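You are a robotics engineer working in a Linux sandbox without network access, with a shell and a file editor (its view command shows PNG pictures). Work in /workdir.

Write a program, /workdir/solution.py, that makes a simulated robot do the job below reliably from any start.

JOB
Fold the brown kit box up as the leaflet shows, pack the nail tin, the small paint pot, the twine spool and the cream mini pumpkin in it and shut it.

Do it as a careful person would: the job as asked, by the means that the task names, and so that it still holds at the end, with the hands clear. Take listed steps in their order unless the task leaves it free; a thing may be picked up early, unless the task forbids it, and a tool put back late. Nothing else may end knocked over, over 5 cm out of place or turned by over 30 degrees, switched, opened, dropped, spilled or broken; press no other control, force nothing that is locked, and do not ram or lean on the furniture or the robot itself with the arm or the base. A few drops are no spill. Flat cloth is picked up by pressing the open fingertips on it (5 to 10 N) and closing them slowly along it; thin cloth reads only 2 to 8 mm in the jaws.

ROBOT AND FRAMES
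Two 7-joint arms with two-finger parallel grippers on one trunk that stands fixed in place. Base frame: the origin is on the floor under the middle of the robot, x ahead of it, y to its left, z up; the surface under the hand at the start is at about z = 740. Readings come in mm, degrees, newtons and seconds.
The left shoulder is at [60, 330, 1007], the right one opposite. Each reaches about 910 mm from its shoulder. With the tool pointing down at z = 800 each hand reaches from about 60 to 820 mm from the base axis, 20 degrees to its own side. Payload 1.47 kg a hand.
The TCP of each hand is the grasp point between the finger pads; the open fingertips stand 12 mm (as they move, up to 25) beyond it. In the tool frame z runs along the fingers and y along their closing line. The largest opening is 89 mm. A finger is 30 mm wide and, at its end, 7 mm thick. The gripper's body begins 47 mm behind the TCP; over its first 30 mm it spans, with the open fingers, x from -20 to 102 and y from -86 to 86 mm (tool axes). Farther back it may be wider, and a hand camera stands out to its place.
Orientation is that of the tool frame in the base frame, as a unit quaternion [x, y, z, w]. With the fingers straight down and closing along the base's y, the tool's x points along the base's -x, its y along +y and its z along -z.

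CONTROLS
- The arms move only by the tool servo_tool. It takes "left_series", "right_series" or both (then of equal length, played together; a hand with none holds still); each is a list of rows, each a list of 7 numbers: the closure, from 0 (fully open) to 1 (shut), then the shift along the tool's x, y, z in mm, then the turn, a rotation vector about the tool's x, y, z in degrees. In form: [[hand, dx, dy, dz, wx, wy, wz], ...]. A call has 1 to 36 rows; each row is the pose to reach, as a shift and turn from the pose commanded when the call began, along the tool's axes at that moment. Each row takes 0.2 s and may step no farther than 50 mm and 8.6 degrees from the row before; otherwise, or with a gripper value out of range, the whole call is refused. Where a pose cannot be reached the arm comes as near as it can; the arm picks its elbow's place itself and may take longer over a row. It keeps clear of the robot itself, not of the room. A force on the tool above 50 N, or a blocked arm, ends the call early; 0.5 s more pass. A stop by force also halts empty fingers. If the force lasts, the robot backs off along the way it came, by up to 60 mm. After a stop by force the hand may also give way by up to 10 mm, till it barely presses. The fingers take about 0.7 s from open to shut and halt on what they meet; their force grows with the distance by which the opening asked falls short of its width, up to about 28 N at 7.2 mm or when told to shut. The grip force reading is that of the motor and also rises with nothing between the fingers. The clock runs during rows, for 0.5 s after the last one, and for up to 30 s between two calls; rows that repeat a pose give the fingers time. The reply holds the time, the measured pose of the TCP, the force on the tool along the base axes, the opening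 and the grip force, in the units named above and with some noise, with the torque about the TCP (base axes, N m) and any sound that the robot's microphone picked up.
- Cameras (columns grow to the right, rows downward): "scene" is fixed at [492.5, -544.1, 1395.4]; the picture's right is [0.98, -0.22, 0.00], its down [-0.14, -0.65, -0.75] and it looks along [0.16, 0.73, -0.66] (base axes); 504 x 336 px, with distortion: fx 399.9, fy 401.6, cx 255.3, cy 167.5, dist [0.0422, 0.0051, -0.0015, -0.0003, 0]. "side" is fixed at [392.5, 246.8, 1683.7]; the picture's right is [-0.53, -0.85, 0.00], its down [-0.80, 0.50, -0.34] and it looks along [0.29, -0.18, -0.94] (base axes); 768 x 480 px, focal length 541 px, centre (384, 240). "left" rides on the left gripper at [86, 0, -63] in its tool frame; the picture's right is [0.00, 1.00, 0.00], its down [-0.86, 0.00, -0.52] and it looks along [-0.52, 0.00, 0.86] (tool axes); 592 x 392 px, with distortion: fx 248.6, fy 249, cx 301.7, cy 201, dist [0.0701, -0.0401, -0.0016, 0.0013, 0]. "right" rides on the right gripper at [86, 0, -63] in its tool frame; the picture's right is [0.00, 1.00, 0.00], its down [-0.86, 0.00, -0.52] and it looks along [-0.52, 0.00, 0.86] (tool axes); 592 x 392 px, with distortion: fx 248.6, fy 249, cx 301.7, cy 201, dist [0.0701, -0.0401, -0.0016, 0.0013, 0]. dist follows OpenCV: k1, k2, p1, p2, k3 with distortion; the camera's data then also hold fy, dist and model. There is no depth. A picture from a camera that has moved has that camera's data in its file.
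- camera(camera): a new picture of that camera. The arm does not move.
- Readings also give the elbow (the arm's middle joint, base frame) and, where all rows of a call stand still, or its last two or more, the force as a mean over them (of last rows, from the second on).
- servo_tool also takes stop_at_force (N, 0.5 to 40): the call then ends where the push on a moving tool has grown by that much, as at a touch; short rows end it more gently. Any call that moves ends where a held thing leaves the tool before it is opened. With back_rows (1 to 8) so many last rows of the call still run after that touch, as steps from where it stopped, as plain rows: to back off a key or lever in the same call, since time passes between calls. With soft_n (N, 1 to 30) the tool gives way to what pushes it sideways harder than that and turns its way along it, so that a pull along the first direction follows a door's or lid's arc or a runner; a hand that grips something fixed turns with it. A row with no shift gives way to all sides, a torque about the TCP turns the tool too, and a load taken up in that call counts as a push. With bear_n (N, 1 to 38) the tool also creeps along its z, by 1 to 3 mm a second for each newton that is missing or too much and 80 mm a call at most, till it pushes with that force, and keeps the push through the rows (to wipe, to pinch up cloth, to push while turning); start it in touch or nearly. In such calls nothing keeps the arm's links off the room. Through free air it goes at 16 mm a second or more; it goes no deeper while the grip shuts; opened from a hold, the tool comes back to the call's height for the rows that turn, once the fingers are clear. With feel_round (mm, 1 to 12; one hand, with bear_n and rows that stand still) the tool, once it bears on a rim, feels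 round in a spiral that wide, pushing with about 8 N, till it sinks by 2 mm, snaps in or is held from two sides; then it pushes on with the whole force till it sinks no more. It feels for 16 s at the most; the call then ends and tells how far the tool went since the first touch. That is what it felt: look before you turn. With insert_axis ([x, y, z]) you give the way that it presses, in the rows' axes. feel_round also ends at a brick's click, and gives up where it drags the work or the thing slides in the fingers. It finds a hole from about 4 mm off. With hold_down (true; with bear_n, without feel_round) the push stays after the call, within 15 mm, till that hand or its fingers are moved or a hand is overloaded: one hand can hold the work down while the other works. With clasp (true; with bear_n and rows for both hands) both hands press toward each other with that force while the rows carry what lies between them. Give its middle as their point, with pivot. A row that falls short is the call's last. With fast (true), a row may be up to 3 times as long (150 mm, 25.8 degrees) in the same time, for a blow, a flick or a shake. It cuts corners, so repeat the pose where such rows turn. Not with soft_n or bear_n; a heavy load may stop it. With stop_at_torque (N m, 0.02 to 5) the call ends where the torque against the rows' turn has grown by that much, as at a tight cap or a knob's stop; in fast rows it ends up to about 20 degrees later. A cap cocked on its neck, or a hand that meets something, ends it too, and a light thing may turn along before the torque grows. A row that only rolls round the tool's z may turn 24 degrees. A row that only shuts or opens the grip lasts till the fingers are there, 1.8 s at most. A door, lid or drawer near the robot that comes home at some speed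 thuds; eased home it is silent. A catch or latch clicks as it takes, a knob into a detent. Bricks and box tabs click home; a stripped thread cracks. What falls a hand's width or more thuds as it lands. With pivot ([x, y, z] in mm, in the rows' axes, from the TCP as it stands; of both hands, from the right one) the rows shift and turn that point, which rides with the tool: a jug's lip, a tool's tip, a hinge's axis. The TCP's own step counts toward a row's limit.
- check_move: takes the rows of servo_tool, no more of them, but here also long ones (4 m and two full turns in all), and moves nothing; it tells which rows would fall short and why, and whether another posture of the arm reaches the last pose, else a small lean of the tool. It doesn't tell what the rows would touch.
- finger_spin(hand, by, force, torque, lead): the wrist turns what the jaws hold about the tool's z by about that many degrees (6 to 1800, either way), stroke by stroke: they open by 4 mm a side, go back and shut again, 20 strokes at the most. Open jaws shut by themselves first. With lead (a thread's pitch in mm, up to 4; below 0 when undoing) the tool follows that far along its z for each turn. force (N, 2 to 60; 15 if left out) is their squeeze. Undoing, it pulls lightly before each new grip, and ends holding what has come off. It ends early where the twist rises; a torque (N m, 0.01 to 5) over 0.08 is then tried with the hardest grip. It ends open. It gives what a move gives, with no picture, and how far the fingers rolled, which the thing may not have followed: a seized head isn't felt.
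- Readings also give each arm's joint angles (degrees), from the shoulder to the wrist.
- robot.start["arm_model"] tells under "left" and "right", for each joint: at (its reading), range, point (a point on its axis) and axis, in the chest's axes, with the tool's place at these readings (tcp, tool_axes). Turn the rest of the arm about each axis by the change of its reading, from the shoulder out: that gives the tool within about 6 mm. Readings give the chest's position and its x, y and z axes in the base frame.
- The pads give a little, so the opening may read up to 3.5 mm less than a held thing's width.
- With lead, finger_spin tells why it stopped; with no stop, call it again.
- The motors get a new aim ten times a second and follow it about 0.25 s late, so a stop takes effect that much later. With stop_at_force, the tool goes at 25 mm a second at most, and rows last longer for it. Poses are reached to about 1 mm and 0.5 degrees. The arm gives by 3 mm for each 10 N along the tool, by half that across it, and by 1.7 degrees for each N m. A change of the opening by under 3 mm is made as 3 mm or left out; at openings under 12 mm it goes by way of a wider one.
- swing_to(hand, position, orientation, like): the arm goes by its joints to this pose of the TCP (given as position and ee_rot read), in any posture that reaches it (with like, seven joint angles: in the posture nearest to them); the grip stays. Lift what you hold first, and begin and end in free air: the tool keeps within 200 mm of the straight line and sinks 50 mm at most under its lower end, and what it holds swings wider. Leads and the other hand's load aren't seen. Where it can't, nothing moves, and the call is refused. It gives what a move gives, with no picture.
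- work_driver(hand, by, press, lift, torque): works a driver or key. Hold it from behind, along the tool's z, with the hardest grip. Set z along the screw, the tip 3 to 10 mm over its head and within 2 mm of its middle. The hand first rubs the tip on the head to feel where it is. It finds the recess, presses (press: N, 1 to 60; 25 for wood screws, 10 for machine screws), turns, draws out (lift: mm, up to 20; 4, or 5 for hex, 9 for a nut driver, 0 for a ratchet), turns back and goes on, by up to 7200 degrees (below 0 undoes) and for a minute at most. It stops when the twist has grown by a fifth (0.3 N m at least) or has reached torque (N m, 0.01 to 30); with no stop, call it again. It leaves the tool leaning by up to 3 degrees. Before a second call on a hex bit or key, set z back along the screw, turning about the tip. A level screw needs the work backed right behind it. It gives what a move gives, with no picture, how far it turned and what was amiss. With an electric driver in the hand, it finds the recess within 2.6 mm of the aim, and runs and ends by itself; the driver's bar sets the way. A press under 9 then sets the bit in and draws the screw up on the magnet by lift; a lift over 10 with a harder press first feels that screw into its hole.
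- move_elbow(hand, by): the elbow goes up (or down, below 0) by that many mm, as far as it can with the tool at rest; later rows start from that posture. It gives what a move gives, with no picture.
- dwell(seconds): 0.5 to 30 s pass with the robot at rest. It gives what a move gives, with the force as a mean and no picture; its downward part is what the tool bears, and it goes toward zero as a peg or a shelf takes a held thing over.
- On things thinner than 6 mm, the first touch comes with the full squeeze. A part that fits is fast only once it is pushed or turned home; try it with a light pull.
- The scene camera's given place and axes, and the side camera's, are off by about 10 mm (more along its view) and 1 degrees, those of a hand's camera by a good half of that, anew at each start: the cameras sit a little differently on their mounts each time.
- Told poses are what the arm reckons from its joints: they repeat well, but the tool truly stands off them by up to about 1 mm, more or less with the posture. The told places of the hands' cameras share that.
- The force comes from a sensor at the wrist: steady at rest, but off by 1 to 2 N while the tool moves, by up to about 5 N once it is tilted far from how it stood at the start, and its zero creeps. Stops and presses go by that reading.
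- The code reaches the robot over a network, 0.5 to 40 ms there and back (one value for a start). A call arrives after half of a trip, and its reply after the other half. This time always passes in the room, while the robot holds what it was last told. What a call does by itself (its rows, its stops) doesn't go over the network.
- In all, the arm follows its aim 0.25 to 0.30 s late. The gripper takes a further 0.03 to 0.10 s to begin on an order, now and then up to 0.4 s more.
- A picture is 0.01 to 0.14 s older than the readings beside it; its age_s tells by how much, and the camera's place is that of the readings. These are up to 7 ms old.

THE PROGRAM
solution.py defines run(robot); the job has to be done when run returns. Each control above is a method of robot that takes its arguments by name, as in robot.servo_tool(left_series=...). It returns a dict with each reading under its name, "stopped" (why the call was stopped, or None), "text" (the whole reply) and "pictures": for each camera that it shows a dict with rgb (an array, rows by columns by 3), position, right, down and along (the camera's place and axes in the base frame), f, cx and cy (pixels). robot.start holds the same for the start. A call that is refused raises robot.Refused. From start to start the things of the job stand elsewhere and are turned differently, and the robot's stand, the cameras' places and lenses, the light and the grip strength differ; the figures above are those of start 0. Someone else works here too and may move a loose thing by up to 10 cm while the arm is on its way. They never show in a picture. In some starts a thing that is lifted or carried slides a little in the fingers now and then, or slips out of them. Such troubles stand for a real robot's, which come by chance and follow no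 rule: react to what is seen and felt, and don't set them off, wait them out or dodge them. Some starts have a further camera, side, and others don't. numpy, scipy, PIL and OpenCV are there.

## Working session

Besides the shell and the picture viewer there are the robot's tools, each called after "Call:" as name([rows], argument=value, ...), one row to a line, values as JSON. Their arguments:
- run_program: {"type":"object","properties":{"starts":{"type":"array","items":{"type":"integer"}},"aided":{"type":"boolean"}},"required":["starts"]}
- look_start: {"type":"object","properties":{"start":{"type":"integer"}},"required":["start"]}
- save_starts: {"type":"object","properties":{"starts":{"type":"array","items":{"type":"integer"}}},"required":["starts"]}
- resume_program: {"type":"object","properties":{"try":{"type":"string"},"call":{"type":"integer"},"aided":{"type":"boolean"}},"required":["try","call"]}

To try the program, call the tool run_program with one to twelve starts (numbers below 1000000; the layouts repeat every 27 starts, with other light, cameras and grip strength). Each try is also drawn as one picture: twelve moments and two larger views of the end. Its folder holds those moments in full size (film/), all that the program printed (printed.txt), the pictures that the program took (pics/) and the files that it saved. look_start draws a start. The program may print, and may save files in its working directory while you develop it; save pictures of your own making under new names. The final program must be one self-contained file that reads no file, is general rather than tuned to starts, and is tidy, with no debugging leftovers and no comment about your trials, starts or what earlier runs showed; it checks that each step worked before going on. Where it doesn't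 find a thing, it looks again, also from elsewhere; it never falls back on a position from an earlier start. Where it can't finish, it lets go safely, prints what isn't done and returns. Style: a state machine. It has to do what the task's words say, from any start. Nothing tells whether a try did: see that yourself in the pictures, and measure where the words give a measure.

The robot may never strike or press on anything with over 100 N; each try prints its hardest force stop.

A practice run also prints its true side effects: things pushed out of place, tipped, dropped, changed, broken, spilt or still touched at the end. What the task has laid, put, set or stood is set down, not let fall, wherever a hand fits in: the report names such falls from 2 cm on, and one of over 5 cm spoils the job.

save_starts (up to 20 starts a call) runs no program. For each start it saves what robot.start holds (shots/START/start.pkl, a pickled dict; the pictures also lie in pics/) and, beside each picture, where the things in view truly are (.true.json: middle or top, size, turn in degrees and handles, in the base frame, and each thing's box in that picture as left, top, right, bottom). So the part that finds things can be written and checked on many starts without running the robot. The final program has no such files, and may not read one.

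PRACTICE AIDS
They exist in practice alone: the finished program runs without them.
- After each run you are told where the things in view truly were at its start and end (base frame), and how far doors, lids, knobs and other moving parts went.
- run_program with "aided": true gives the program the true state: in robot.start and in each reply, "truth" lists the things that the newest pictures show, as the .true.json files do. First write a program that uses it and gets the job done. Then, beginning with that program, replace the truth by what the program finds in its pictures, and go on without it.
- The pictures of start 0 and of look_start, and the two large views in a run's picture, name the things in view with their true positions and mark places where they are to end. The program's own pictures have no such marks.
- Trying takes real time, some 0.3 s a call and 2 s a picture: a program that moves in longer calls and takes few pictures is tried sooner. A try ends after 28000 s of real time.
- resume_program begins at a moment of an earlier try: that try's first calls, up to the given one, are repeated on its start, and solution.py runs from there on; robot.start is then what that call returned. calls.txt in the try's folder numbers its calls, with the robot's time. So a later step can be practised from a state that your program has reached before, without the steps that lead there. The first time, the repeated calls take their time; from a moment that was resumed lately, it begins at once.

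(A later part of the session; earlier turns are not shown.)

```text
truly, at the start (base frame, mm): brown kit box middle [578.0, -30.0, 741.0], turned 148.0 degrees; nail tin middle [730.0, 176.0, 753.0], turned 16.0 degrees; brown kit box inside top [577.0, -31.0, 743.0], turned 148.0 degrees; small paint pot middle [839.0, -61.0, 757.0], turned 29.0 degrees; twine spool middle [744.0, -299.0, 757.0], turned -124.0 degrees; cream mini pumpkin middle [699.0, -219.0, 758.0], turned 144.0 degrees; brown kit box right front ear middle [542.0, 120.0, 741.0], turned to -0.0 degrees (shut 90.0, open 0.0); brown kit box lid flap middle [416.0, -285.0, 741.0], turned to 0.0 degrees (shut 90.0, open 0.0); brown kit box right side middle [485.0, 29.0, 741.0], turned to 0.0 degrees (shut 90.0, open 0.0); brown kit box lid middle [468.0, -204.0, 741.0], turned to 0.0 degrees (shut 90.0, open 0.0); brown kit box right lid wing middle [381.0, -153.0, 741.0], turned to 0.0 degrees (shut 90.0, open 0.0); brown kit box left lid wing middle [551.0, -261.0, 741.0], turned to 0.0 degrees (shut 90.0, open 0.0); brown kit box back wall middle [521.0, -119.0, 741.0], turned to -0.0 degrees (shut 90.0, open 0.0); brown kit box right back ear middle [428.0, -60.0, 741.0], turned to 0.0 degrees (shut 90.0, open 0.0); brown kit box front wall middle [635.0, 59.0, 741.0], turned to -0.0 degrees (shut 90.0, open 0.0); brown kit box wall top middle [649.0, 83.0, 741.0], turned to -0.0 degrees (shut 90.0, open 0.0)
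truly, at the end (base frame, mm): brown kit box inside top [507.0, 68.0, 743.0], turned 179.0 degrees; brown kit box wall top middle [508.0, 148.0, 790.0], turned to 82.6 degrees (shut 90.0, open 0.0); brown kit box front wall middle [508.0, 151.0, 766.0], turned to 89.4 degrees (shut 90.0, open 0.0); brown kit box inner wall middle [508.0, 144.0, 767.0], turned to 96.5 degrees (shut 90.0, open 0.0); brown kit box lid flap middle [508.0, 141.0, 767.0], turned to 90.0 degrees (shut 90.0, open 0.0); brown kit box lid middle [507.0, 65.0, 788.0], turned to 90.4 degrees (shut 90.0, open 0.0); brown kit box back wall middle [506.0, -12.0, 766.0], turned to 90.6 degrees (shut 90.0, open 0.0); brown kit box left lid wing middle [590.0, 67.0, 770.0], turned to 87.7 degrees (shut 90.0, open 0.0); brown kit box left side middle [594.0, 69.0, 766.0], turned to 89.4 degrees (shut 90.0, open 0.0); brown kit box right lid wing middle [425.0, 69.0, 770.0], turned to 87.8 degrees (shut 90.0, open 0.0); brown kit box right side middle [421.0, 70.0, 766.0], turned to 89.8 degrees (shut 90.0, open 0.0); stake side middle [585.0, 450.0, 769.0], turned -90.0 degrees; wheel rack middle [585.0, 480.0, 748.0], turned -90.0 degrees; large wheel middle [527.0, 510.0, 775.0], turned 180.0 degrees; small wheel middle [637.0, 510.0, 769.0], turned 0.0 degrees; wagon pumpkin middle [745.0, 480.0, 766.0], turned -90.0 degrees
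truly, parts that move: brown kit box right front ear turns from 90 (shut) to 0 (open) degrees: -0 at the start, -1.3 to 146.6 on the way, 89.6 at the end; brown kit box lid flap turns from 90 (shut) to 0 (open) degrees: 0 at the start, 0 to 139.6 on the way, 90 at the end; brown kit box right side turns from 90 (shut) to 0 (open) degrees: 0 at the start, 0 to 134.9 on the way, 89.8 at the end; brown kit box lid turns from 90 (shut) to 0 (open) degrees: 0 at the start, -1.6 to 90.4 on the way, 90.4 at the end; brown kit box right lid wing turns from 90 (shut) to 0 (open) degrees: 0 at the start, -0.7 to 126.3 on the way, 87.8 at the end; brown kit box left lid wing turns from 90 (shut) to 0 (open) degrees: 0 at the start, 0 to 126.7 on the way, 87.7 at the end; brown kit box back wall turns from 90 (shut) to 0 (open) degrees: -0 at the start, -0.7 to 90.8 on the way, 90.6 at the end; brown kit box right back ear turns from 90 (shut) to 0 (open) degrees: 0 at the start, -1.3 to 169.2 on the way, 96.8 at the end
The box is folded, packed and shut.

start 101: the program ran to its end; ended at 717 s after 411 calls; force stops 0; side effects: none; picture: runs/078_start101/film.png
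truly, at the start (base frame, mm): brown kit box middle [542.0, 124.0, 741.0], turned 151.0 degrees; nail tin middle [759.0, 126.0, 753.0], turned -96.0 degrees; brown kit box inside top [541.0, 123.0, 743.0], turned 151.0 degrees; small paint pot middle [694.0, -68.0, 757.0], turned -116.0 degrees; twine spool middle [782.0, 38.0, 757.0], turned -91.0 degrees; cream mini pumpkin middle [744.0, 324.0, 758.0], turned -60.0 degrees; brown kit box lid middle [440.0, -55.0, 741.0], turned to -0.0 degrees (shut 90.0, open 0.0); brown kit box lid flap middle [393.0, -139.0, 741.0], turned to 0.0 degrees (shut 90.0, open 0.0); brown kit box left lid wing middle [526.0, -107.0, 741.0], turned to 0.0 degrees (shut 90.0, open 0.0); brown kit box right front ear middle [498.0, 272.0, 741.0], turned to -0.0 degrees (shut 90.0, open 0.0); brown kit box back wall middle [490.0, 32.0, 741.0], turned to -0.0 degrees (shut 90.0, open 0.0); brown kit box right lid wing middle [351.0, -9.0, 741.0], turned to 0.0 degrees (shut 90.0, open 0.0); brown kit box left back ear middle [586.0, -22.0, 741.0], turned to 0.0 degrees (shut 90.0, open 0.0); brown kit box inner wall middle [620.0, 264.0, 741.0], turned to -0.0 degrees (shut 90.0, open 0.0); brown kit box wall top middle [607.0, 240.0, 741.0], turned to -0.0 degrees (shut 90.0, open 0.0); brown kit box front wall middle [593.0, 216.0, 741.0], turned to -0.0 degrees (shut 90.0, open 0.0)
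truly, at the end (base frame, mm): brown kit box inside top [507.0, 65.0, 743.0], turned 179.0 degrees; brown kit box wall top middle [509.0, 145.0, 790.0], turned to 79.7 degrees (shut 90.0, open 0.0); brown kit box front wall middle [509.0, 149.0, 766.0], turned to 89.5 degrees (shut 90.0, open 0.0); brown kit box inner wall middle [508.0, 142.0, 767.0], turned to 99.3 degrees (shut 90.0, open 0.0); brown kit box lid flap middle [508.0, 138.0, 767.0], turned to 89.8 degrees (shut 90.0, open 0.0); brown kit box lid middle [507.0, 62.0, 788.0], turned to 90.6 degrees (shut 90.0, open 0.0); brown kit box back wall middle [506.0, -14.0, 766.0], turned to 90.6 degrees (shut 90.0, open 0.0); brown kit box left lid wing middle [590.0, 64.0, 769.0], turned to 87.7 degrees (shut 90.0, open 0.0); brown kit box left side middle [594.0, 66.0, 766.0], turned to 89.4 degrees (shut 90.0, open 0.0); brown kit box right lid wing middle [425.0, 66.0, 769.0], turned to 87.8 degrees (shut 90.0, open 0.0); brown kit box right side middle [421.0, 68.0, 766.0], turned to 89.9 degrees (shut 90.0, open 0.0); napkin holder middle [580.0, -505.0, 774.0], turned -90.0 degrees; kit box leaflet middle [974.0, 100.0, 873.0], turned -90.0 degrees; stake side middle [585.0, 600.0, 769.0], turned -90.0 degrees
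truly, parts that move: brown kit box lid turns from 90 (shut) to 0 (open) degrees: -0 at the start, -2.2 to 90.6 on the way, 90.6 at the end; brown kit box lid flap turns from 90 (shut) to 0 (open) degrees: 0 at the start, 0 to 139.9 on the way, 89.8 at the end; brown kit box left lid wing turns from 90 (shut) to 0 (open) degrees: 0 at the start, 0 to 126 on the way, 87.7 at the end; brown kit box right front ear turns from 90 (shut) to 0 (open) degrees: -0 at the start, -1.2 to 146.4 on the way, 89.6 at the end; brown kit box back wall turns from 90 (shut) to 0 (open) degrees: -0 at the start, -0.3 to 90.6 on the way, 90.6 at the end; brown kit box right lid wing turns from 90 (shut) to 0 (open) degrees: 0 at the start, 0 to 127.1 on the way, 87.8 at the end; brown kit box left back ear turns from 90 (shut) to 0 (open) degrees: 0 at the start, -2.3 to 172 on the way, 98.1 at the end; brown kit box inner wall turns from 90 (shut) to 0 (open) degrees: -0 at the start, -0 to 111.1 on the way, 99.3 at the end
Trouble in place: stopped in row 7 (left hand): the held thing left the tool; the commanded pose is now the measured one
Trouble in pick: the fingers came down on something
The box is folded, packed and shut.

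start 102: the program ran to its end; ended at 618 s after 370 calls; force stops 0; side effects: none; picture: runs/078_start102/film.png
truly, at the start (base frame, mm): brown kit box middle [594.0, 58.0, 741.0], turned 21.0 degrees; nail tin middle [868.0, 193.0, 753.0], turned -151.0 degrees; brown kit box inside top [593.0, 60.0, 743.0], turned 21.0 degrees; small paint pot middle [793.0, 215.0, 757.0], turned 160.0 degrees; twine spool middle [758.0, 141.0, 757.0], turned -162.0 degrees; cream mini pumpkin middle [819.0, 0.0, 758.0], turned -137.0 degrees; brown kit box left front ear middle [529.0, -82.0, 741.0], turned to -0.0 degrees (shut 90.0, open 0.0); brown kit box left side middle [491.0, 19.0, 741.0], turned to 0.0 degrees (shut 90.0, open 0.0); brown kit box left lid wing middle [425.0, 218.0, 741.0], turned to 0.0 degrees (shut 90.0, open 0.0); brown kit box left back ear middle [453.0, 117.0, 741.0], turned to 0.0 degrees (shut 90.0, open 0.0); brown kit box lid middle [520.0, 251.0, 741.0], turned to -0.0 degrees (shut 90.0, open 0.0); brown kit box front wall middle [632.0, -41.0, 741.0], turned to -0.0 degrees (shut 90.0, open 0.0); brown kit box wall top middle [642.0, -66.0, 741.0], turned to -0.0 degrees (shut 90.0, open 0.0); brown kit box inner wall middle [651.0, -91.0, 741.0], turned to 0.0 degrees (shut 90.0, open 0.0); brown kit box back wall middle [556.0, 157.0, 741.0], turned to -0.0 degrees (shut 90.0, open 0.0); brown kit box lid flap middle [486.0, 340.0, 741.0], turned to 0.0 degrees (shut 90.0, open 0.0)
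truly, at the end (base frame, mm): brown kit box inside top [509.0, -66.0, 743.0], turned 1.0 degrees; brown kit box wall top middle [510.0, -146.0, 790.0], turned to 80.9 degrees (shut 90.0, open 0.0); brown kit box front wall middle [511.0, -150.0, 766.0], turned to 89.5 degrees (shut 90.0, open 0.0); brown kit box inner wall middle [510.0, -143.0, 767.0], turned to 98.2 degrees (shut 90.0, open 0.0); brown kit box lid flap middle [510.0, -139.0, 767.0], turned to 89.1 degrees (shut 90.0, open 0.0); brown kit box lid middle [509.0, -63.0, 788.0], turned to 91.1 degrees (shut 90.0, open 0.0); brown kit box back wall middle [507.0, 14.0, 766.0], turned to 90.0 degrees (shut 90.0, open 0.0); brown kit box right lid wing middle [592.0, -64.0, 770.0], turned to 87.7 degrees (shut 90.0, open 0.0); brown kit box right side middle [596.0, -66.0, 766.0], turned to 89.3 degrees (shut 90.0, open 0.0); brown kit box left lid wing middle [426.0, -67.0, 770.0], turned to 87.8 degrees (shut 90.0, open 0.0); brown kit box left side middle [422.0, -70.0, 766.0], turned to 89.5 degrees (shut 90.0, open 0.0); napkin holder middle [630.0, -555.0, 774.0], turned -90.0 degrees
truly, parts that move: brown kit box left front ear turns from 90 (shut) to 0 (open) degrees: -0 at the start, -2.4 to 146.2 on the way, 89.6 at the end; brown kit box left side turns from 90 (shut) to 0 (open) degrees: 0 at the start, 0 to 135.6 on the way, 89.5 at the end; brown kit box left lid wing turns from 90 (shut) to 0 (open) degrees: 0 at the start, -0.5 to 126.6 on the way, 87.8 at the end; brown kit box left back ear turns from 90 (shut) to 0 (open) degrees: 0 at the start, -2.4 to 167.7 on the way, 92.2 at the end; brown kit box lid turns from 90 (shut) to 0 (open) degrees: -0 at the start, -3.3 to 91.1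 on the way, 91.1 at the end; brown kit box front wall turns from 90 (shut) to 0 (open) degrees: -0 at the start, -0 to 90.3 on the way, 89.5 at the end; brown kit box wall top turns from 90 (shut) to 0 (open) degrees: -0 at the start, -0 to 83.1 on the way, 80.9 at the end; brown kit box inner wall turns from 90 (shut) to 0 (open) degrees: 0 at the start, 0 to 111 on the way, 98.2 at the end
Trouble in pick: the twine spool is no longer where it was
The box is folded, packed and shut.

start 103: the program ran to its end; ended at 654 s after 391 calls; force stops 0; side effects: none; picture: runs/078_start103/film.png
truly, at the start (base frame, mm): brown kit box middle [622.0, 29.0, 741.0], turned 158.0 degrees; nail tin middle [859.0, 278.0, 753.0], turned -155.0 degrees; brown kit box inside top [621.0, 27.0, 743.0], turned 158.0 degrees; small paint pot middle [881.0, 130.0, 757.0], turned 50.0 degrees; twine spool middle [809.0, -138.0, 757.0], turned -67.0 degrees; cream mini pumpkin middle [812.0, -34.0, 758.0], turned -78.0 degrees; brown kit box right lid wing middle [451.0, -129.0, 741.0], turned to 0.0 degrees (shut 90.0, open 0.0); brown kit box lid flap middle [510.0, -252.0, 741.0], turned to 0.0 degrees (shut 90.0, open 0.0); brown kit box lid middle [545.0, -163.0, 741.0], turned to 0.0 degrees (shut 90.0, open 0.0); brown kit box right front ear middle [559.0, 169.0, 741.0], turned to -0.0 degrees (shut 90.0, open 0.0); brown kit box right back ear middle [480.0, -28.0, 741.0], turned to 0.0 degrees (shut 90.0, open 0.0); brown kit box right side middle [519.0, 70.0, 741.0], turned to 0.0 degrees (shut 90.0, open 0.0); brown kit box back wall middle [583.0, -70.0, 741.0], turned to -0.0 degrees (shut 90.0, open 0.0); brown kit box left lid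 wing middle [638.0, -203.0, 741.0], turned to 0.0 degrees (shut 90.0, open 0.0); brown kit box wall top middle [671.0, 152.0, 741.0], turned to -0.0 degrees (shut 90.0, open 0.0); brown kit box front wall middle [661.0, 127.0, 741.0], turned to -0.0 degrees (shut 90.0, open 0.0)
truly, at the end (base frame, mm): brown kit box inside top [510.0, 67.0, 743.0], turned -180.0 degrees; brown kit box wall top middle [510.0, 148.0, 790.0], turned to 81.3 degrees (shut 90.0, open 0.0); brown kit box front wall middle [510.0, 151.0, 766.0], turned to 89.5 degrees (shut 90.0, open 0.0); brown kit box inner wall middle [510.0, 144.0, 767.0], turned to 97.7 degrees (shut 90.0, open 0.0); brown kit box lid flap middle [510.0, 141.0, 767.0], turned to 90.1 degrees (shut 90.0, open 0.0); brown kit box lid middle [510.0, 65.0, 788.0], turned to 90.3 degrees (shut 90.0, open 0.0); brown kit box back wall middle [510.0, -12.0, 766.0], turned to 90.7 degrees (shut 90.0, open 0.0); brown kit box left lid wing middle [593.0, 68.0, 770.0], turned to 87.7 degrees (shut 90.0, open 0.0); brown kit box left side middle [597.0, 69.0, 766.0], turned to 89.3 degrees (shut 90.0, open 0.0); brown kit box right lid wing middle [427.0, 67.0, 770.0], turned to 87.8 degrees (shut 90.0, open 0.0); brown kit box right side middle [423.0, 69.0, 766.0], turned to 89.8 degrees (shut 90.0, open 0.0); stake side middle [635.0, 550.0, 769.0], turned -90.0 degrees; wheel rack middle [635.0, 580.0, 748.0], turned -90.0 degrees; large wheel middle [577.0, 610.0, 775.0], turned 180.0 degrees
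truly, parts that move: brown kit box right lid wing turns from 90 (shut) to 0 (open) degrees: 0 at the start, 0 to 126.3 on the way, 87.8 at the end; brown kit box lid flap turns from 90 (shut) to 0 (open) degrees: 0 at the start, 0 to 139.9 on the way, 90.1 at the end; brown kit box lid turns from 90 (shut) to 0 (open) degrees: 0 at the start, -1.7 to 90.3 on the way, 90.3 at the end; brown kit box right front ear turns from 90 (shut) to 0 (open) degrees: -0 at the start, -1.3 to 146.1 on the way, 89.6 at the end; brown kit box right back ear turns from 90 (shut) to 0 (open) degrees: 0 at the start, -1.2 to 170.4 on the way, 97.2 at the end; brown kit box right side turns from 90 (shut) to 0 (open) degrees: 0 at the start, 0 to 134.9 on the way, 89.8 at the end; brown kit box back wall turns from 90 (shut) to 0 (open) degrees: -0 at the start, -0.5 to 90.7 on the way, 90.7 at the end; brown kit box left lid wing turns from 90 (shut) to 0 (open) degrees: 0 at the start, 0 to 126.5 on the way, 87.7 at the end
Trouble in pick: stopped in row 9 (left hand): the held thing left the tool; the commanded pose is now the measured one
The box is folded, packed and shut.

start 104: the program ran to its end; ended at 625 s after 379 calls; force stops 0; side effects: none; picture: runs/078_start104/film.png
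truly, at the start (base frame, mm): brown kit box middle [538.0, 95.0, 741.0], turned 142.0 degrees; nail tin middle [775.0, 65.0, 753.0], turned 27.0 degrees; brown kit box inside top [537.0, 93.0, 743.0], turned 142.0 degrees; small paint pot middle [701.0, -55.0, 757.0], turned 93.0 degrees; twine spool middle [719.0, -201.0, 757.0], turned -156.0 degrees; cream mini pumpkin middle [832.0, -14.0, 758.0], turned -83.0 degrees; brown kit box left lid wing middle [489.0, -132.0, 741.0], turned to 0.0 degrees (shut 90.0, open 0.0); brown kit box lid flap middle [353.0, -144.0, 741.0], turned to 0.0 degrees (shut 90.0, open 0.0); brown kit box lid middle [411.0, -68.0, 741.0], turned to -0.0 degrees (shut 90.0, open 0.0); brown kit box left back ear middle [561.0, -56.0, 741.0], turned to 0.0 degrees (shut 90.0, open 0.0); brown kit box back wall middle [473.0, 11.0, 741.0], turned to -0.0 degrees (shut 90.0, open 0.0); brown kit box right side middle [450.0, 162.0, 741.0], turned to 0.0 degrees (shut 90.0, open 0.0); brown kit box right lid wing middle [330.0, -9.0, 741.0], turned to 0.0 degrees (shut 90.0, open 0.0); brown kit box right front ear middle [516.0, 247.0, 741.0], turned to -0.0 degrees (shut 90.0, open 0.0); brown kit box right back ear middle [386.0, 79.0, 741.0], turned to 0.0 degrees (shut 90.0, open 0.0); brown kit box front wall middle [603.0, 178.0, 741.0], turned to -0.0 degrees (shut 90.0, open 0.0)
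truly, at the end (base frame, mm): brown kit box inside top [507.0, 65.0, 743.0], turned -180.0 degrees; brown kit box wall top middle [507.0, 145.0, 790.0], turned to 81.4 degrees (shut 90.0, open 0.0); brown kit box front wall middle [507.0, 149.0, 766.0], turned to 89.5 degrees (shut 90.0, open 0.0); brown kit box inner wall middle [507.0, 142.0, 767.0], turned to 97.7 degrees (shut 90.0, open 0.0); brown kit box lid flap middle [507.0, 138.0, 767.0], turned to 89.1 degrees (shut 90.0, open 0.0); brown kit box lid middle [507.0, 62.0, 788.0], turned to 91.1 degrees (shut 90.0, open 0.0); brown kit box back wall middle [507.0, -15.0, 766.0], turned to 89.9 degrees (shut 90.0, open 0.0); brown kit box left lid wing middle [590.0, 65.0, 770.0], turned to 87.7 degrees (shut 90.0, open 0.0); brown kit box left side middle [594.0, 67.0, 766.0], turned to 89.4 degrees (shut 90.0, open 0.0); brown kit box right lid wing middle [424.0, 64.0, 770.0], turned to 87.8 degrees (shut 90.0, open 0.0); brown kit box right side middle [420.0, 67.0, 766.0], turned to 89.6 degrees (shut 90.0, open 0.0); stake side middle [585.0, 500.0, 769.0], turned -90.0 degrees; wheel rack middle [585.0, 530.0, 748.0], turned -90.0 degrees; large wheel middle [527.0, 560.0, 775.0], turned 180.0 degrees; small wheel middle [637.0, 560.0, 769.0], turned 0.0 degrees; wagon pumpkin middle [745.0, 530.0, 766.0], turned -90.0 degrees
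truly, parts that move: brown kit box left lid wing turns from 90 (shut) to 0 (open) degrees: 0 at the start, 0 to 126 on the way, 87.7 at the end; brown kit box lid flap turns from 90 (shut) to 0 (open) degrees: 0 at the start, 0 to 140 on the way, 89.1 at the end; brown kit box lid turns from 90 (shut) to 0 (open) degrees: -0 at the start, -2.8 to 91.1 on the way, 91.1 at the end; brown kit box left back ear turns from 90 (shut) to 0 (open) degrees: 0 at the start, -1.8 to 172 on the way, 97 at the end; brown kit box back wall turns from 90 (shut) to 0 (open) degrees: -0 at the start, -1 to 90.7 on the way, 89.9 at the end; brown kit box right side turns from 90 (shut) to 0 (open) degrees: 0 at the start, 0 to 136.9 on the way, 89.6 at the end; brown kit box right lid wing turns from 90 (shut) to 0 (open) degrees: 0 at the start, -0.8 to 127.4 on the way, 87.8 at the end; brown kit box right front ear turns from 90 (shut) to 0 (open) degrees: -0 at the start, -5 to 145.8 on the way, 89.6 at the end
The box is folded, packed and shut.

start 105: the program ran to its end; ended at 393 s after 244 calls; force stops 0; side effects: none; picture: runs/078_start105/film.png
truly, at the start (base frame, mm): brown kit box middle [615.0, 147.0, 741.0], turned -178.0 degrees; nail tin middle [812.0, 201.0, 753.0], turned -84.0 degrees; brown kit box inside top [615.0, 145.0, 743.0], turned -178.0 degrees; small paint pot middle [793.0, -8.0, 757.0], turned 178.0 degrees; twine spool middle [828.0, -145.0, 757.0], turned -32.0 degrees; cream mini pumpkin middle [827.0, -230.0, 758.0], turned -163.0 degrees; napkin holder middle [630.0, -605.0, 774.0], turned -90.0 degrees; brown kit box right side middle [504.0, 144.0, 741.0], turned to 0.0 degrees (shut 90.0, open 0.0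); brown kit box right front ear middle [501.0, 251.0, 741.0], turned to -0.0 degrees (shut 90.0, open 0.0); brown kit box right back ear middle [507.0, 38.0, 741.0], turned to 0.0 degrees (shut 90.0, open 0.0); brown kit box front wall middle [612.0, 252.0, 741.0], turned to -0.0 degrees (shut 90.0, open 0.0); brown kit box wall top middle [611.0, 280.0, 741.0], turned to -0.0 degrees (shut 90.0, open 0.0); brown kit box inner wall middle [611.0, 307.0, 741.0], turned to 0.0 degrees (shut 90.0, open 0.0); brown kit box back wall middle [618.0, 41.0, 741.0], turned to -0.0 degrees (shut 90.0, open 0.0); brown kit box right lid wing middle [520.0, -65.0, 741.0], turned to 0.0 degrees (shut 90.0, open 0.0); brown kit box left side middle [725.0, 150.0, 741.0], turned to 0.0 degrees (shut 90.0, open 0.0)
truly, at the end (base frame, mm): brown kit box middle [520.0, 104.0, 742.0], turned 177.0 degrees; nail tin middle [812.0, 201.0, 753.0], turned -84.0 degrees; brown kit box inside top [520.0, 102.0, 743.0], turned 177.0 degrees; small paint pot middle [793.0, -8.0, 757.0], turned 178.0 degrees; twine spool middle [828.0, -145.0, 757.0], turned -32.0 degrees; cream mini pumpkin middle [827.0, -230.0, 758.0], turned -163.0 degrees; brown kit box inner wall middle [525.0, 197.0, 800.0], turned to 66.5 degrees (shut 90.0, open 0.0); brown kit box wall top middle [526.0, 216.0, 783.0], turned to 26.6 degrees (shut 90.0, open 0.0); brown kit box right back ear middle [447.0, 15.0, 770.0], turned to 58.4 degrees (shut 90.0, open 0.0); brown kit box left front ear middle [588.0, 182.0, 772.0], turned to 83.3 degrees (shut 90.0, open 0.0); brown kit box left back ear middle [584.0, 12.0, 771.0], turned to 66.6 degrees (shut 90.0, open 0.0); brown kit box front wall middle [525.0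, 200.0, 761.0], turned to 51.8 degrees (shut 90.0, open 0.0); brown kit box back wall middle [515.0, -2.0, 742.0], turned to -0.0 degrees (shut 90.0, open 0.0); brown kit box right front ear middle [461.0, 189.0, 771.0], turned to 82.8 degrees (shut 90.0, open 0.0); brown kit box lid middle [510.0, -102.0, 741.0], turned to 0.0 degrees (shut 90.0, open 0.0); brown kit box left side middle [613.0, 99.0, 765.0], turned to 75.8 degrees (shut 90.0, open 0.0)
truly, parts that move: brown kit box right side turns from 90 (shut) to 0 (open) degrees: 0 at the start, 0 to 135.4 on the way, 78.1 at the end; brown kit box right front ear turns from 90 (shut) to 0 (open) degrees: -0 at the start, -2.1 to 145.4 on the way, 82.8 at the end; brown kit box right back ear turns from 90 (shut) to 0 (open) degrees: 0 at the start, -2.1 to 146.6 on the way, 58.4 at the end; brown kit box front wall turns from 90 (shut) to 0 (open) degrees: -0 at the start, -0 to 90.1 on the way, 51.8 at the end; brown kit box wall top turns from 90 (shut) to 0 (open) degrees: -0 at the start, -0 to 70.2 on the way, 26.6 at the end; brown kit box inner wall turns from 90 (shut) to 0 (open) degrees: 0 at the start, 0 to 112 on the way, 66.5 at the end; brown kit box back wall turns from 90 (shut) to 0 (open) degrees: -0 at the start, -0.1 to 7.2 on the way, -0 at the end; brown kit box right lid wing turns from 90 (shut) to 0 (open) degrees: 0 at the start, 0 to 0 on the way, 0 at the end
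Trouble in inner_wall: there is nothing under the fingers to press on
Trouble in inner_wall: the inner wall did not roll in
Trouble in inner_wall: the inner wall did not roll in
Not done: locking the inner wall, folding up the back wall, sliding the box in over the table, folding the lid's wings, folding the lid's flap, packing, shutting the box. Not in the box: nail tin, small paint pot, twine spool, cream mini pumpkin.

start 106: the program ran to its end; ended at 607 s after 366 calls; force stops 0; side effects: none; picture: runs/078_start106/film.png
truly, at the start (base frame, mm): brown kit box middle [545.0, 226.0, 741.0], turned -164.0 degrees; nail tin middle [775.0, 431.0, 753.0], turned -168.0 degrees; brown kit box inside top [545.0, 225.0, 743.0], turned -164.0 degrees; small paint pot middle [769.0, 177.0, 757.0], turned -26.0 degrees; twine spool middle [803.0, -49.0, 757.0], turned 100.0 degrees; cream mini pumpkin middle [783.0, 38.0, 758.0], turned 161.0 degrees; brown kit box right front ear middle [409.0, 299.0, 741.0], turned to -0.0 degrees (shut 90.0, open 0.0); brown kit box wall top middle [508.0, 354.0, 741.0], turned to -0.0 degrees (shut 90.0, open 0.0); brown kit box front wall middle [516.0, 328.0, 741.0], turned to -0.0 degrees (shut 90.0, open 0.0); brown kit box inner wall middle [501.0, 380.0, 741.0], turned to 0.0 degrees (shut 90.0, open 0.0); brown kit box right side middle [439.0, 196.0, 741.0], turned to 0.0 degrees (shut 90.0, open 0.0); brown kit box left front ear middle [622.0, 360.0, 741.0], turned to -0.0 degrees (shut 90.0, open 0.0); brown kit box right back ear middle [468.0, 95.0, 741.0], turned to 0.0 degrees (shut 90.0, open 0.0); brown kit box left side middle [651.0, 257.0, 741.0], turned to 0.0 degrees (shut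 90.0, open 0.0); napkin holder middle [580.0, -455.0, 774.0], turned -90.0 degrees; brown kit box back wall middle [574.0, 125.0, 741.0], turned to -0.0 degrees (shut 90.0, open 0.0)
truly, at the end (base frame, mm): brown kit box inside top [510.0, 70.0, 743.0], turned 179.0 degrees; brown kit box wall top middle [511.0, 151.0, 790.0], turned to 78.6 degrees (shut 90.0, open 0.0); brown kit box front wall middle [511.0, 154.0, 766.0], turned to 89.5 degrees (shut 90.0, open 0.0); brown kit box inner wall middle [511.0, 147.0, 767.0], turned to 100.4 degrees (shut 90.0, open 0.0); brown kit box lid flap middle [511.0, 143.0, 767.0], turned to 88.7 degrees (shut 90.0, open 0.0); brown kit box lid middle [510.0, 67.0, 788.0], turned to 91.5 degrees (shut 90.0, open 0.0); brown kit box back wall middle [510.0, -10.0, 766.0], turned to 89.7 degrees (shut 90.0, open 0.0); brown kit box left lid wing middle [593.0, 69.0, 769.0], turned to 87.7 degrees (shut 90.0, open 0.0); brown kit box left side middle [597.0, 71.0, 766.0], turned to 89.4 degrees (shut 90.0, open 0.0); brown kit box right lid wing middle [428.0, 70.0, 769.0], turned to 87.8 degrees (shut 90.0, open 0.0); brown kit box right side middle [424.0, 73.0, 766.0], turned to 89.6 degrees (shut 90.0, open 0.0); napkin holder middle [580.0, -455.0, 774.0], turned -90.0 degrees; kit box leaflet middle [968.0, 109.0, 873.0], turned -87.0 degrees
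truly, parts that move: brown kit box right front ear turns from 90 (shut) to 0 (open) degrees: -0 at the start, -1.7 to 146.2 on the way, 89.6 at the end; brown kit box wall top turns from 90 (shut) to 0 (open) degrees: -0 at the start, -0 to 80.9 on the way, 78.6 at the end; brown kit box front wall turns from 90 (shut) to 0 (open) degrees: -0 at the start, -0 to 90.5 on the way, 89.5 at the end; brown kit box inner wall turns from 90 (shut) to 0 (open) degrees: 0 at the start, 0 to 111 on the way, 100.4 at the end; brown kit box right side turns from 90 (shut) to 0 (open) degrees: 0 at the start, 0 to 135.1 on the way, 89.6 at the end; brown kit box left front ear turns from 90 (shut) to 0 (open) degrees: -0 at the start, -1.9 to 146.3 on the way, 89.6 at the end; brown kit box right back ear turns from 90 (shut) to 0 (open) degrees: 0 at the start, -1.6 to 169.5 on the way, 95 at the end; brown kit box left side turns from 90 (shut) to 0 (open) degrees: 0 at the start, 0 to 135.9 on the way, 89.4 at the end
The box is folded, packed and shut.

start 107: the program ran to its end; ended at 593 s after 365 calls; force stops 0; side effects: none; picture: runs/078_start107/film.png
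truly, at the start (base frame, mm): brown kit box middle [536.0, 78.0, 741.0], turned 159.0 degrees; nail tin middle [750.0, 350.0, 753.0], turned -143.0 degrees; brown kit box inside top [535.0, 76.0, 743.0], turned 159.0 degrees; small paint pot middle [775.0, 268.0, 757.0], turned 60.0 degrees; twine spool middle [825.0, 107.0, 757.0], turned 172.0 degrees; cream mini pumpkin middle [798.0, 10.0, 758.0], turned 7.0 degrees; brown kit box right front ear middle [472.0, 218.0, 741.0], turned to -0.0 degrees (shut 90.0, open 0.0); brown kit box wall top middle [584.0, 202.0, 741.0], turned to -0.0 degrees (shut 90.0, open 0.0); brown kit box inner wall middle [594.0, 227.0, 741.0], turned to -0.0 degrees (shut 90.0, open 0.0); brown kit box front wall middle [574.0, 176.0, 741.0], turned to -0.0 degrees (shut 90.0, open 0.0); brown kit box right side middle [433.0, 118.0, 741.0], turned to -0.0 degrees (shut 90.0, open 0.0); brown kit box lid middle [460.0, -114.0, 741.0], turned to -0.0 degrees (shut 90.0, open 0.0); brown kit box lid flap middle [425.0, -204.0, 741.0], turned to 0.0 degrees (shut 90.0, open 0.0); brown kit box right lid wing middle [366.0, -80.0, 741.0], turned to 0.0 degrees (shut 90.0, open 0.0); brown kit box left lid wing middle [553.0, -154.0, 741.0], turned to 0.0 degrees (shut 90.0, open 0.0); brown kit box back wall middle [497.0, -21.0, 741.0], turned to -0.0 degrees (shut 90.0, open 0.0)
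truly, at the end (base frame, mm): brown kit box inside top [507.0, 66.0, 743.0], turned 179.0 degrees; brown kit box wall top middle [509.0, 146.0, 790.0], turned to 79.8 degrees (shut 90.0, open 0.0); brown kit box lid flap middle [508.0, 140.0, 769.0], turned to 90.6 degrees (shut 90.0, open 0.0); brown kit box front wall middle [509.0, 150.0, 766.0], turned to 89.5 degrees (shut 90.0, open 0.0); brown kit box inner wall middle [508.0, 143.0, 767.0], turned to 99.2 degrees (shut 90.0, open 0.0); brown kit box lid middle [507.0, 64.0, 789.0], turned to 89.8 degrees (shut 90.0, open 0.0); brown kit box back wall middle [505.0, -13.0, 766.0], turned to 90.7 degrees (shut 90.0, open 0.0); brown kit box left lid wing middle [590.0, 65.0, 770.0], turned to 87.7 degrees (shut 90.0, open 0.0); brown kit box left side middle [594.0, 66.0, 766.0], turned to 89.2 degrees (shut 90.0, open 0.0); brown kit box right lid wing middle [424.0, 68.0, 770.0], turned to 87.7 degrees (shut 90.0, open 0.0); brown kit box right side middle [420.0, 70.0, 766.0], turned to 89.6 degrees (shut 90.0, open 0.0); napkin holder middle [580.0, -455.0, 774.0], turned -90.0 degrees; kit box leaflet middle [980.0, 162.0, 873.0], turned -90.0 degrees
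truly, parts that move: brown kit box right front ear turns from 90 (shut) to 0 (open) degrees: -0 at the start, -0.7 to 146.3 on the way, 89.6 at the end; brown kit box wall top turns from 90 (shut) to 0 (open) degrees: -0 at the start, -0 to 82.1 on the way, 79.8 at the end; brown kit box inner wall turns from 90 (shut) to 0 (open) degrees: -0 at the start, -0 to 111.3 on the way, 99.2 at the end; brown kit box front wall turns from 90 (shut) to 0 (open) degrees: -0 at the start, -0 to 90.1 on the way, 89.5 at the end; brown kit box right side turns from 90 (shut) to 0 (open) degrees: -0 at the start, -0 to 134.5 on the way, 89.6 at the end; brown kit box lid turns from 90 (shut) to 0 (open) degrees: -0 at the start, -2.7 to 89.8 on the way, 89.8 at the end; brown kit box lid flap turns from 90 (shut) to 0 (open) degrees: 0 at the start, -1.5 to 139.9 on the way, 90.6 at the end; brown kit box right lid wing turns from 90 (shut) to 0 (open) degrees: 0 at the start, 0 to 126.6 on the way, 87.7 at the end
The box is folded, packed and shut.

start 108: the program ran to its end; ended at 588 s after 352 calls; force stops 0; side effects: none; picture: runs/078_start108/film.png
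truly, at the start (base frame, mm): brown kit box middle [584.0, 162.0, 741.0], turned 154.0 degrees; nail tin middle [778.0, 329.0, 753.0], turned -77.0 degrees; brown kit box inside top [584.0, 160.0, 743.0], turned 154.0 degrees; small paint pot middle [748.0, 50.0, 757.0], turned 87.0 degrees; twine spool middle [813.0, 159.0, 757.0], turned 169.0 degrees; cream mini pumpkin middle [835.0, -13.0, 758.0], turned -25.0 degrees; brown kit box lid middle [494.0, -24.0, 741.0], turned to -0.0 degrees (shut 90.0, open 0.0); brown kit box lid flap middle [452.0, -110.0, 741.0], turned to 0.0 degrees (shut 90.0, open 0.0); brown kit box right lid wing middle [402.0, 18.0, 741.0], turned to 0.0 degrees (shut 90.0, open 0.0); brown kit box left lid wing middle [583.0, -70.0, 741.0], turned to 0.0 degrees (shut 90.0, open 0.0); brown kit box back wall middle [538.0, 67.0, 741.0], turned to -0.0 degrees (shut 90.0, open 0.0); brown kit box right front ear middle [532.0, 307.0, 741.0], turned to -0.0 degrees (shut 90.0, open 0.0); brown kit box right back ear middle [439.0, 116.0, 741.0], turned to 0.0 degrees (shut 90.0, open 0.0); brown kit box right side middle [485.0, 210.0, 741.0], turned to 0.0 degrees (shut 90.0, open 0.0); brown kit box left back ear middle [638.0, 19.0, 741.0], turned to 0.0 degrees (shut 90.0, open 0.0); brown kit box front wall middle [631.0, 257.0, 741.0], turned to -0.0 degrees (shut 90.0, open 0.0)
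truly, at the end (base frame, mm): brown kit box inside top [508.0, 67.0, 743.0], turned 179.0 degrees; brown kit box wall top middle [509.0, 147.0, 790.0], turned to 79.9 degrees (shut 90.0, open 0.0); brown kit box front wall middle [509.0, 151.0, 766.0], turned to 89.5 degrees (shut 90.0, open 0.0); brown kit box inner wall middle [509.0, 143.0, 767.0], turned to 99.1 degrees (shut 90.0, open 0.0); brown kit box lid flap middle [509.0, 140.0, 767.0], turned to 90.2 degrees (shut 90.0, open 0.0); brown kit box lid middle [508.0, 64.0, 788.0], turned to 90.2 degrees (shut 90.0, open 0.0); brown kit box back wall middle [507.0, -13.0, 766.0], turned to 90.7 degrees (shut 90.0, open 0.0); brown kit box left lid wing middle [591.0, 66.0, 770.0], turned to 87.7 degrees (shut 90.0, open 0.0); brown kit box left side middle [595.0, 67.0, 766.0], turned to 89.3 degrees (shut 90.0, open 0.0); brown kit box right lid wing middle [425.0, 69.0, 770.0], turned to 87.8 degrees (shut 90.0, open 0.0); brown kit box right side middle [421.0, 70.0, 766.0], turned to 89.7 degrees (shut 90.0, open 0.0); napkin holder middle [630.0, -505.0, 774.0], turned -90.0 degrees; stake side middle [635.0, 600.0, 769.0], turned -90.0 degrees
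truly, parts that move: brown kit box lid turns from 90 (shut) to 0 (open) degrees: -0 at the start, -1.3 to 90.2 on the way, 90.2 at the end; brown kit box lid flap turns from 90 (shut) to 0 (open) degrees: 0 at the start, 0 to 139.8 on the way, 90.2 at the end; brown kit box right lid wing turns from 90 (shut) to 0 (open) degrees: 0 at the start, 0 to 126.9 on the way, 87.8 at the end; brown kit box left lid wing turns from 90 (shut) to 0 (open) degrees: 0 at the start, 0 to 126.1 on the way, 87.7 at the end; brown kit box back wall turns from 90 (shut) to 0 (open) degrees: -0 at the start, -0.7 to 90.7 on the way, 90.7 at the end; brown kit box right front ear turns from 90 (shut) to 0 (open) degrees: -0 at the start, -0.4 to 146.8 on the way, 89.6 at the end; brown kit box right back ear turns from 90 (shut) to 0 (open) degrees: 0 at the start, -0.4 to 168.4 on the way, 95.7 at the end; brown kit box right side turns from 90 (shut) to 0 (open) degrees: 0 at the start, 0 to 134.4 on the way, 89.7 at the end
The box is folded, packed and shut.
```

```bash
cd /workdir && ls runs/078_start105 && sed -n 95,175p runs/078_start105/calls.txt | cut -c1-200; ls runs/078_start105/pics | sed -n 20,80p | tr '\n' ' '
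```

```text
calls.txt
film
film.png
pics
printed.txt
solution.py
95 156.4 s servo_tool
96 157.6 s servo_tool
97 158.3 s servo_tool
98 159.0 s servo_tool
99 159.8 s servo_tool
100 162.8 s servo_tool
101 164.1 s servo_tool
102 165.7 s servo_tool
103 166.9 s servo_tool
104 170.3 s servo_tool
105 172.6 s servo_tool
106 176.1 s dwell
107 178.6 s servo_tool
108 179.6 s servo_tool
109 181.1 s servo_tool
110 184.0 s servo_tool
111 185.0 s servo_tool
112 186.6 s servo_tool
113 187.7 s servo_tool
114 191.1 s servo_tool
115 193.7 s servo_tool
116 197.2 s dwell
117 199.7 s servo_tool
118 201.7 s servo_tool
119 203.2 s servo_tool
120 204.7 s servo_tool
121 206.8 s servo_tool
122 206.8 s camera
123 206.8 s camera
124 206.8 s camera
125 206.9 s camera
126 210.1 s servo_tool
127 211.9 s servo_tool
128 213.1 s servo_tool
129 213.8 s servo_tool
130 214.5 s servo_tool
131 215.9 s servo_tool
132 218.2 s servo_tool
133 221.7 s servo_tool
134 224.2 s dwell
135 226.0 s servo_tool
136 226.9 s servo_tool
137 228.4 s servo_tool
138 230.0 s servo_tool
139 230.0 s camera
140 230.0 s camera
141 230.0 s camera
142 230.0 s camera
143 232.3 s servo_tool
144 235.6 s swing_to
145 237.3 s servo_tool
146 238.3 s servo_tool
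147 239.6 s servo_tool
148 241.2 s servo_tool
149 243.0 s servo_tool
150 244.9 s servo_tool
151 244.9 s camera
152 244.9 s camera
153 245.0 s camera
154 245.0 s camera
155 248.8 s servo_tool
156 251.6 s servo_tool
157 259.4 s servo_tool
158 262.4 s servo_tool
159 263.4 s servo_tool
160 264.4 s servo_tool
161 266.4 s servo_tool
162 267.7 s servo_tool
163 272.2 s swing_to
164 274.7 s servo_tool
165 276.8 s servo_tool
166 277.5 s servo_tool
167 278.2 s servo_tool
168 279.0 s servo_tool
169 279.7 s servo_tool
170 280.4 s servo_tool
171 281.3 s servo_tool
172 282.7 s servo_tool
173 283.8 s servo_tool
174 284.7 s servo_tool
175 285.9 s servo_tool
024_right.png 025_scene.json 025_scene.png 026_side.json 026_side.png 044_left.json 044_left.png 045_right.json 045_right.png 046_scene.json 046_scene.png 047_side.json 047_side.png 071_left.json 071_left.png 072_right.json 072_right.png 073_scene.json 073_scene.png 074_side.json 074_side.png 111_left.json 111_left.png 112_right.json 112_right.png 113_scene.json 113_scene.png 114_side.json 114_side.png 147_left.json 147_left.png 148_right.json 148_right.png 149_scene.json 149_scene.png 150_side.json 150_side.png 166_left.json 166_left.png 167_right.json 167_right.png 168_scene.json 168_scene.png 169_side.json 169_side.png 179_left.json 179_left.png 180_right.json 180_right.png 181_scene.json 181_scene.png 182_side.json 182_side.png 214_left.json 214_left.png 215_right.json 215_right.png 216_scene.json 216_scene.png 217_side.json 217_side.png 
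```

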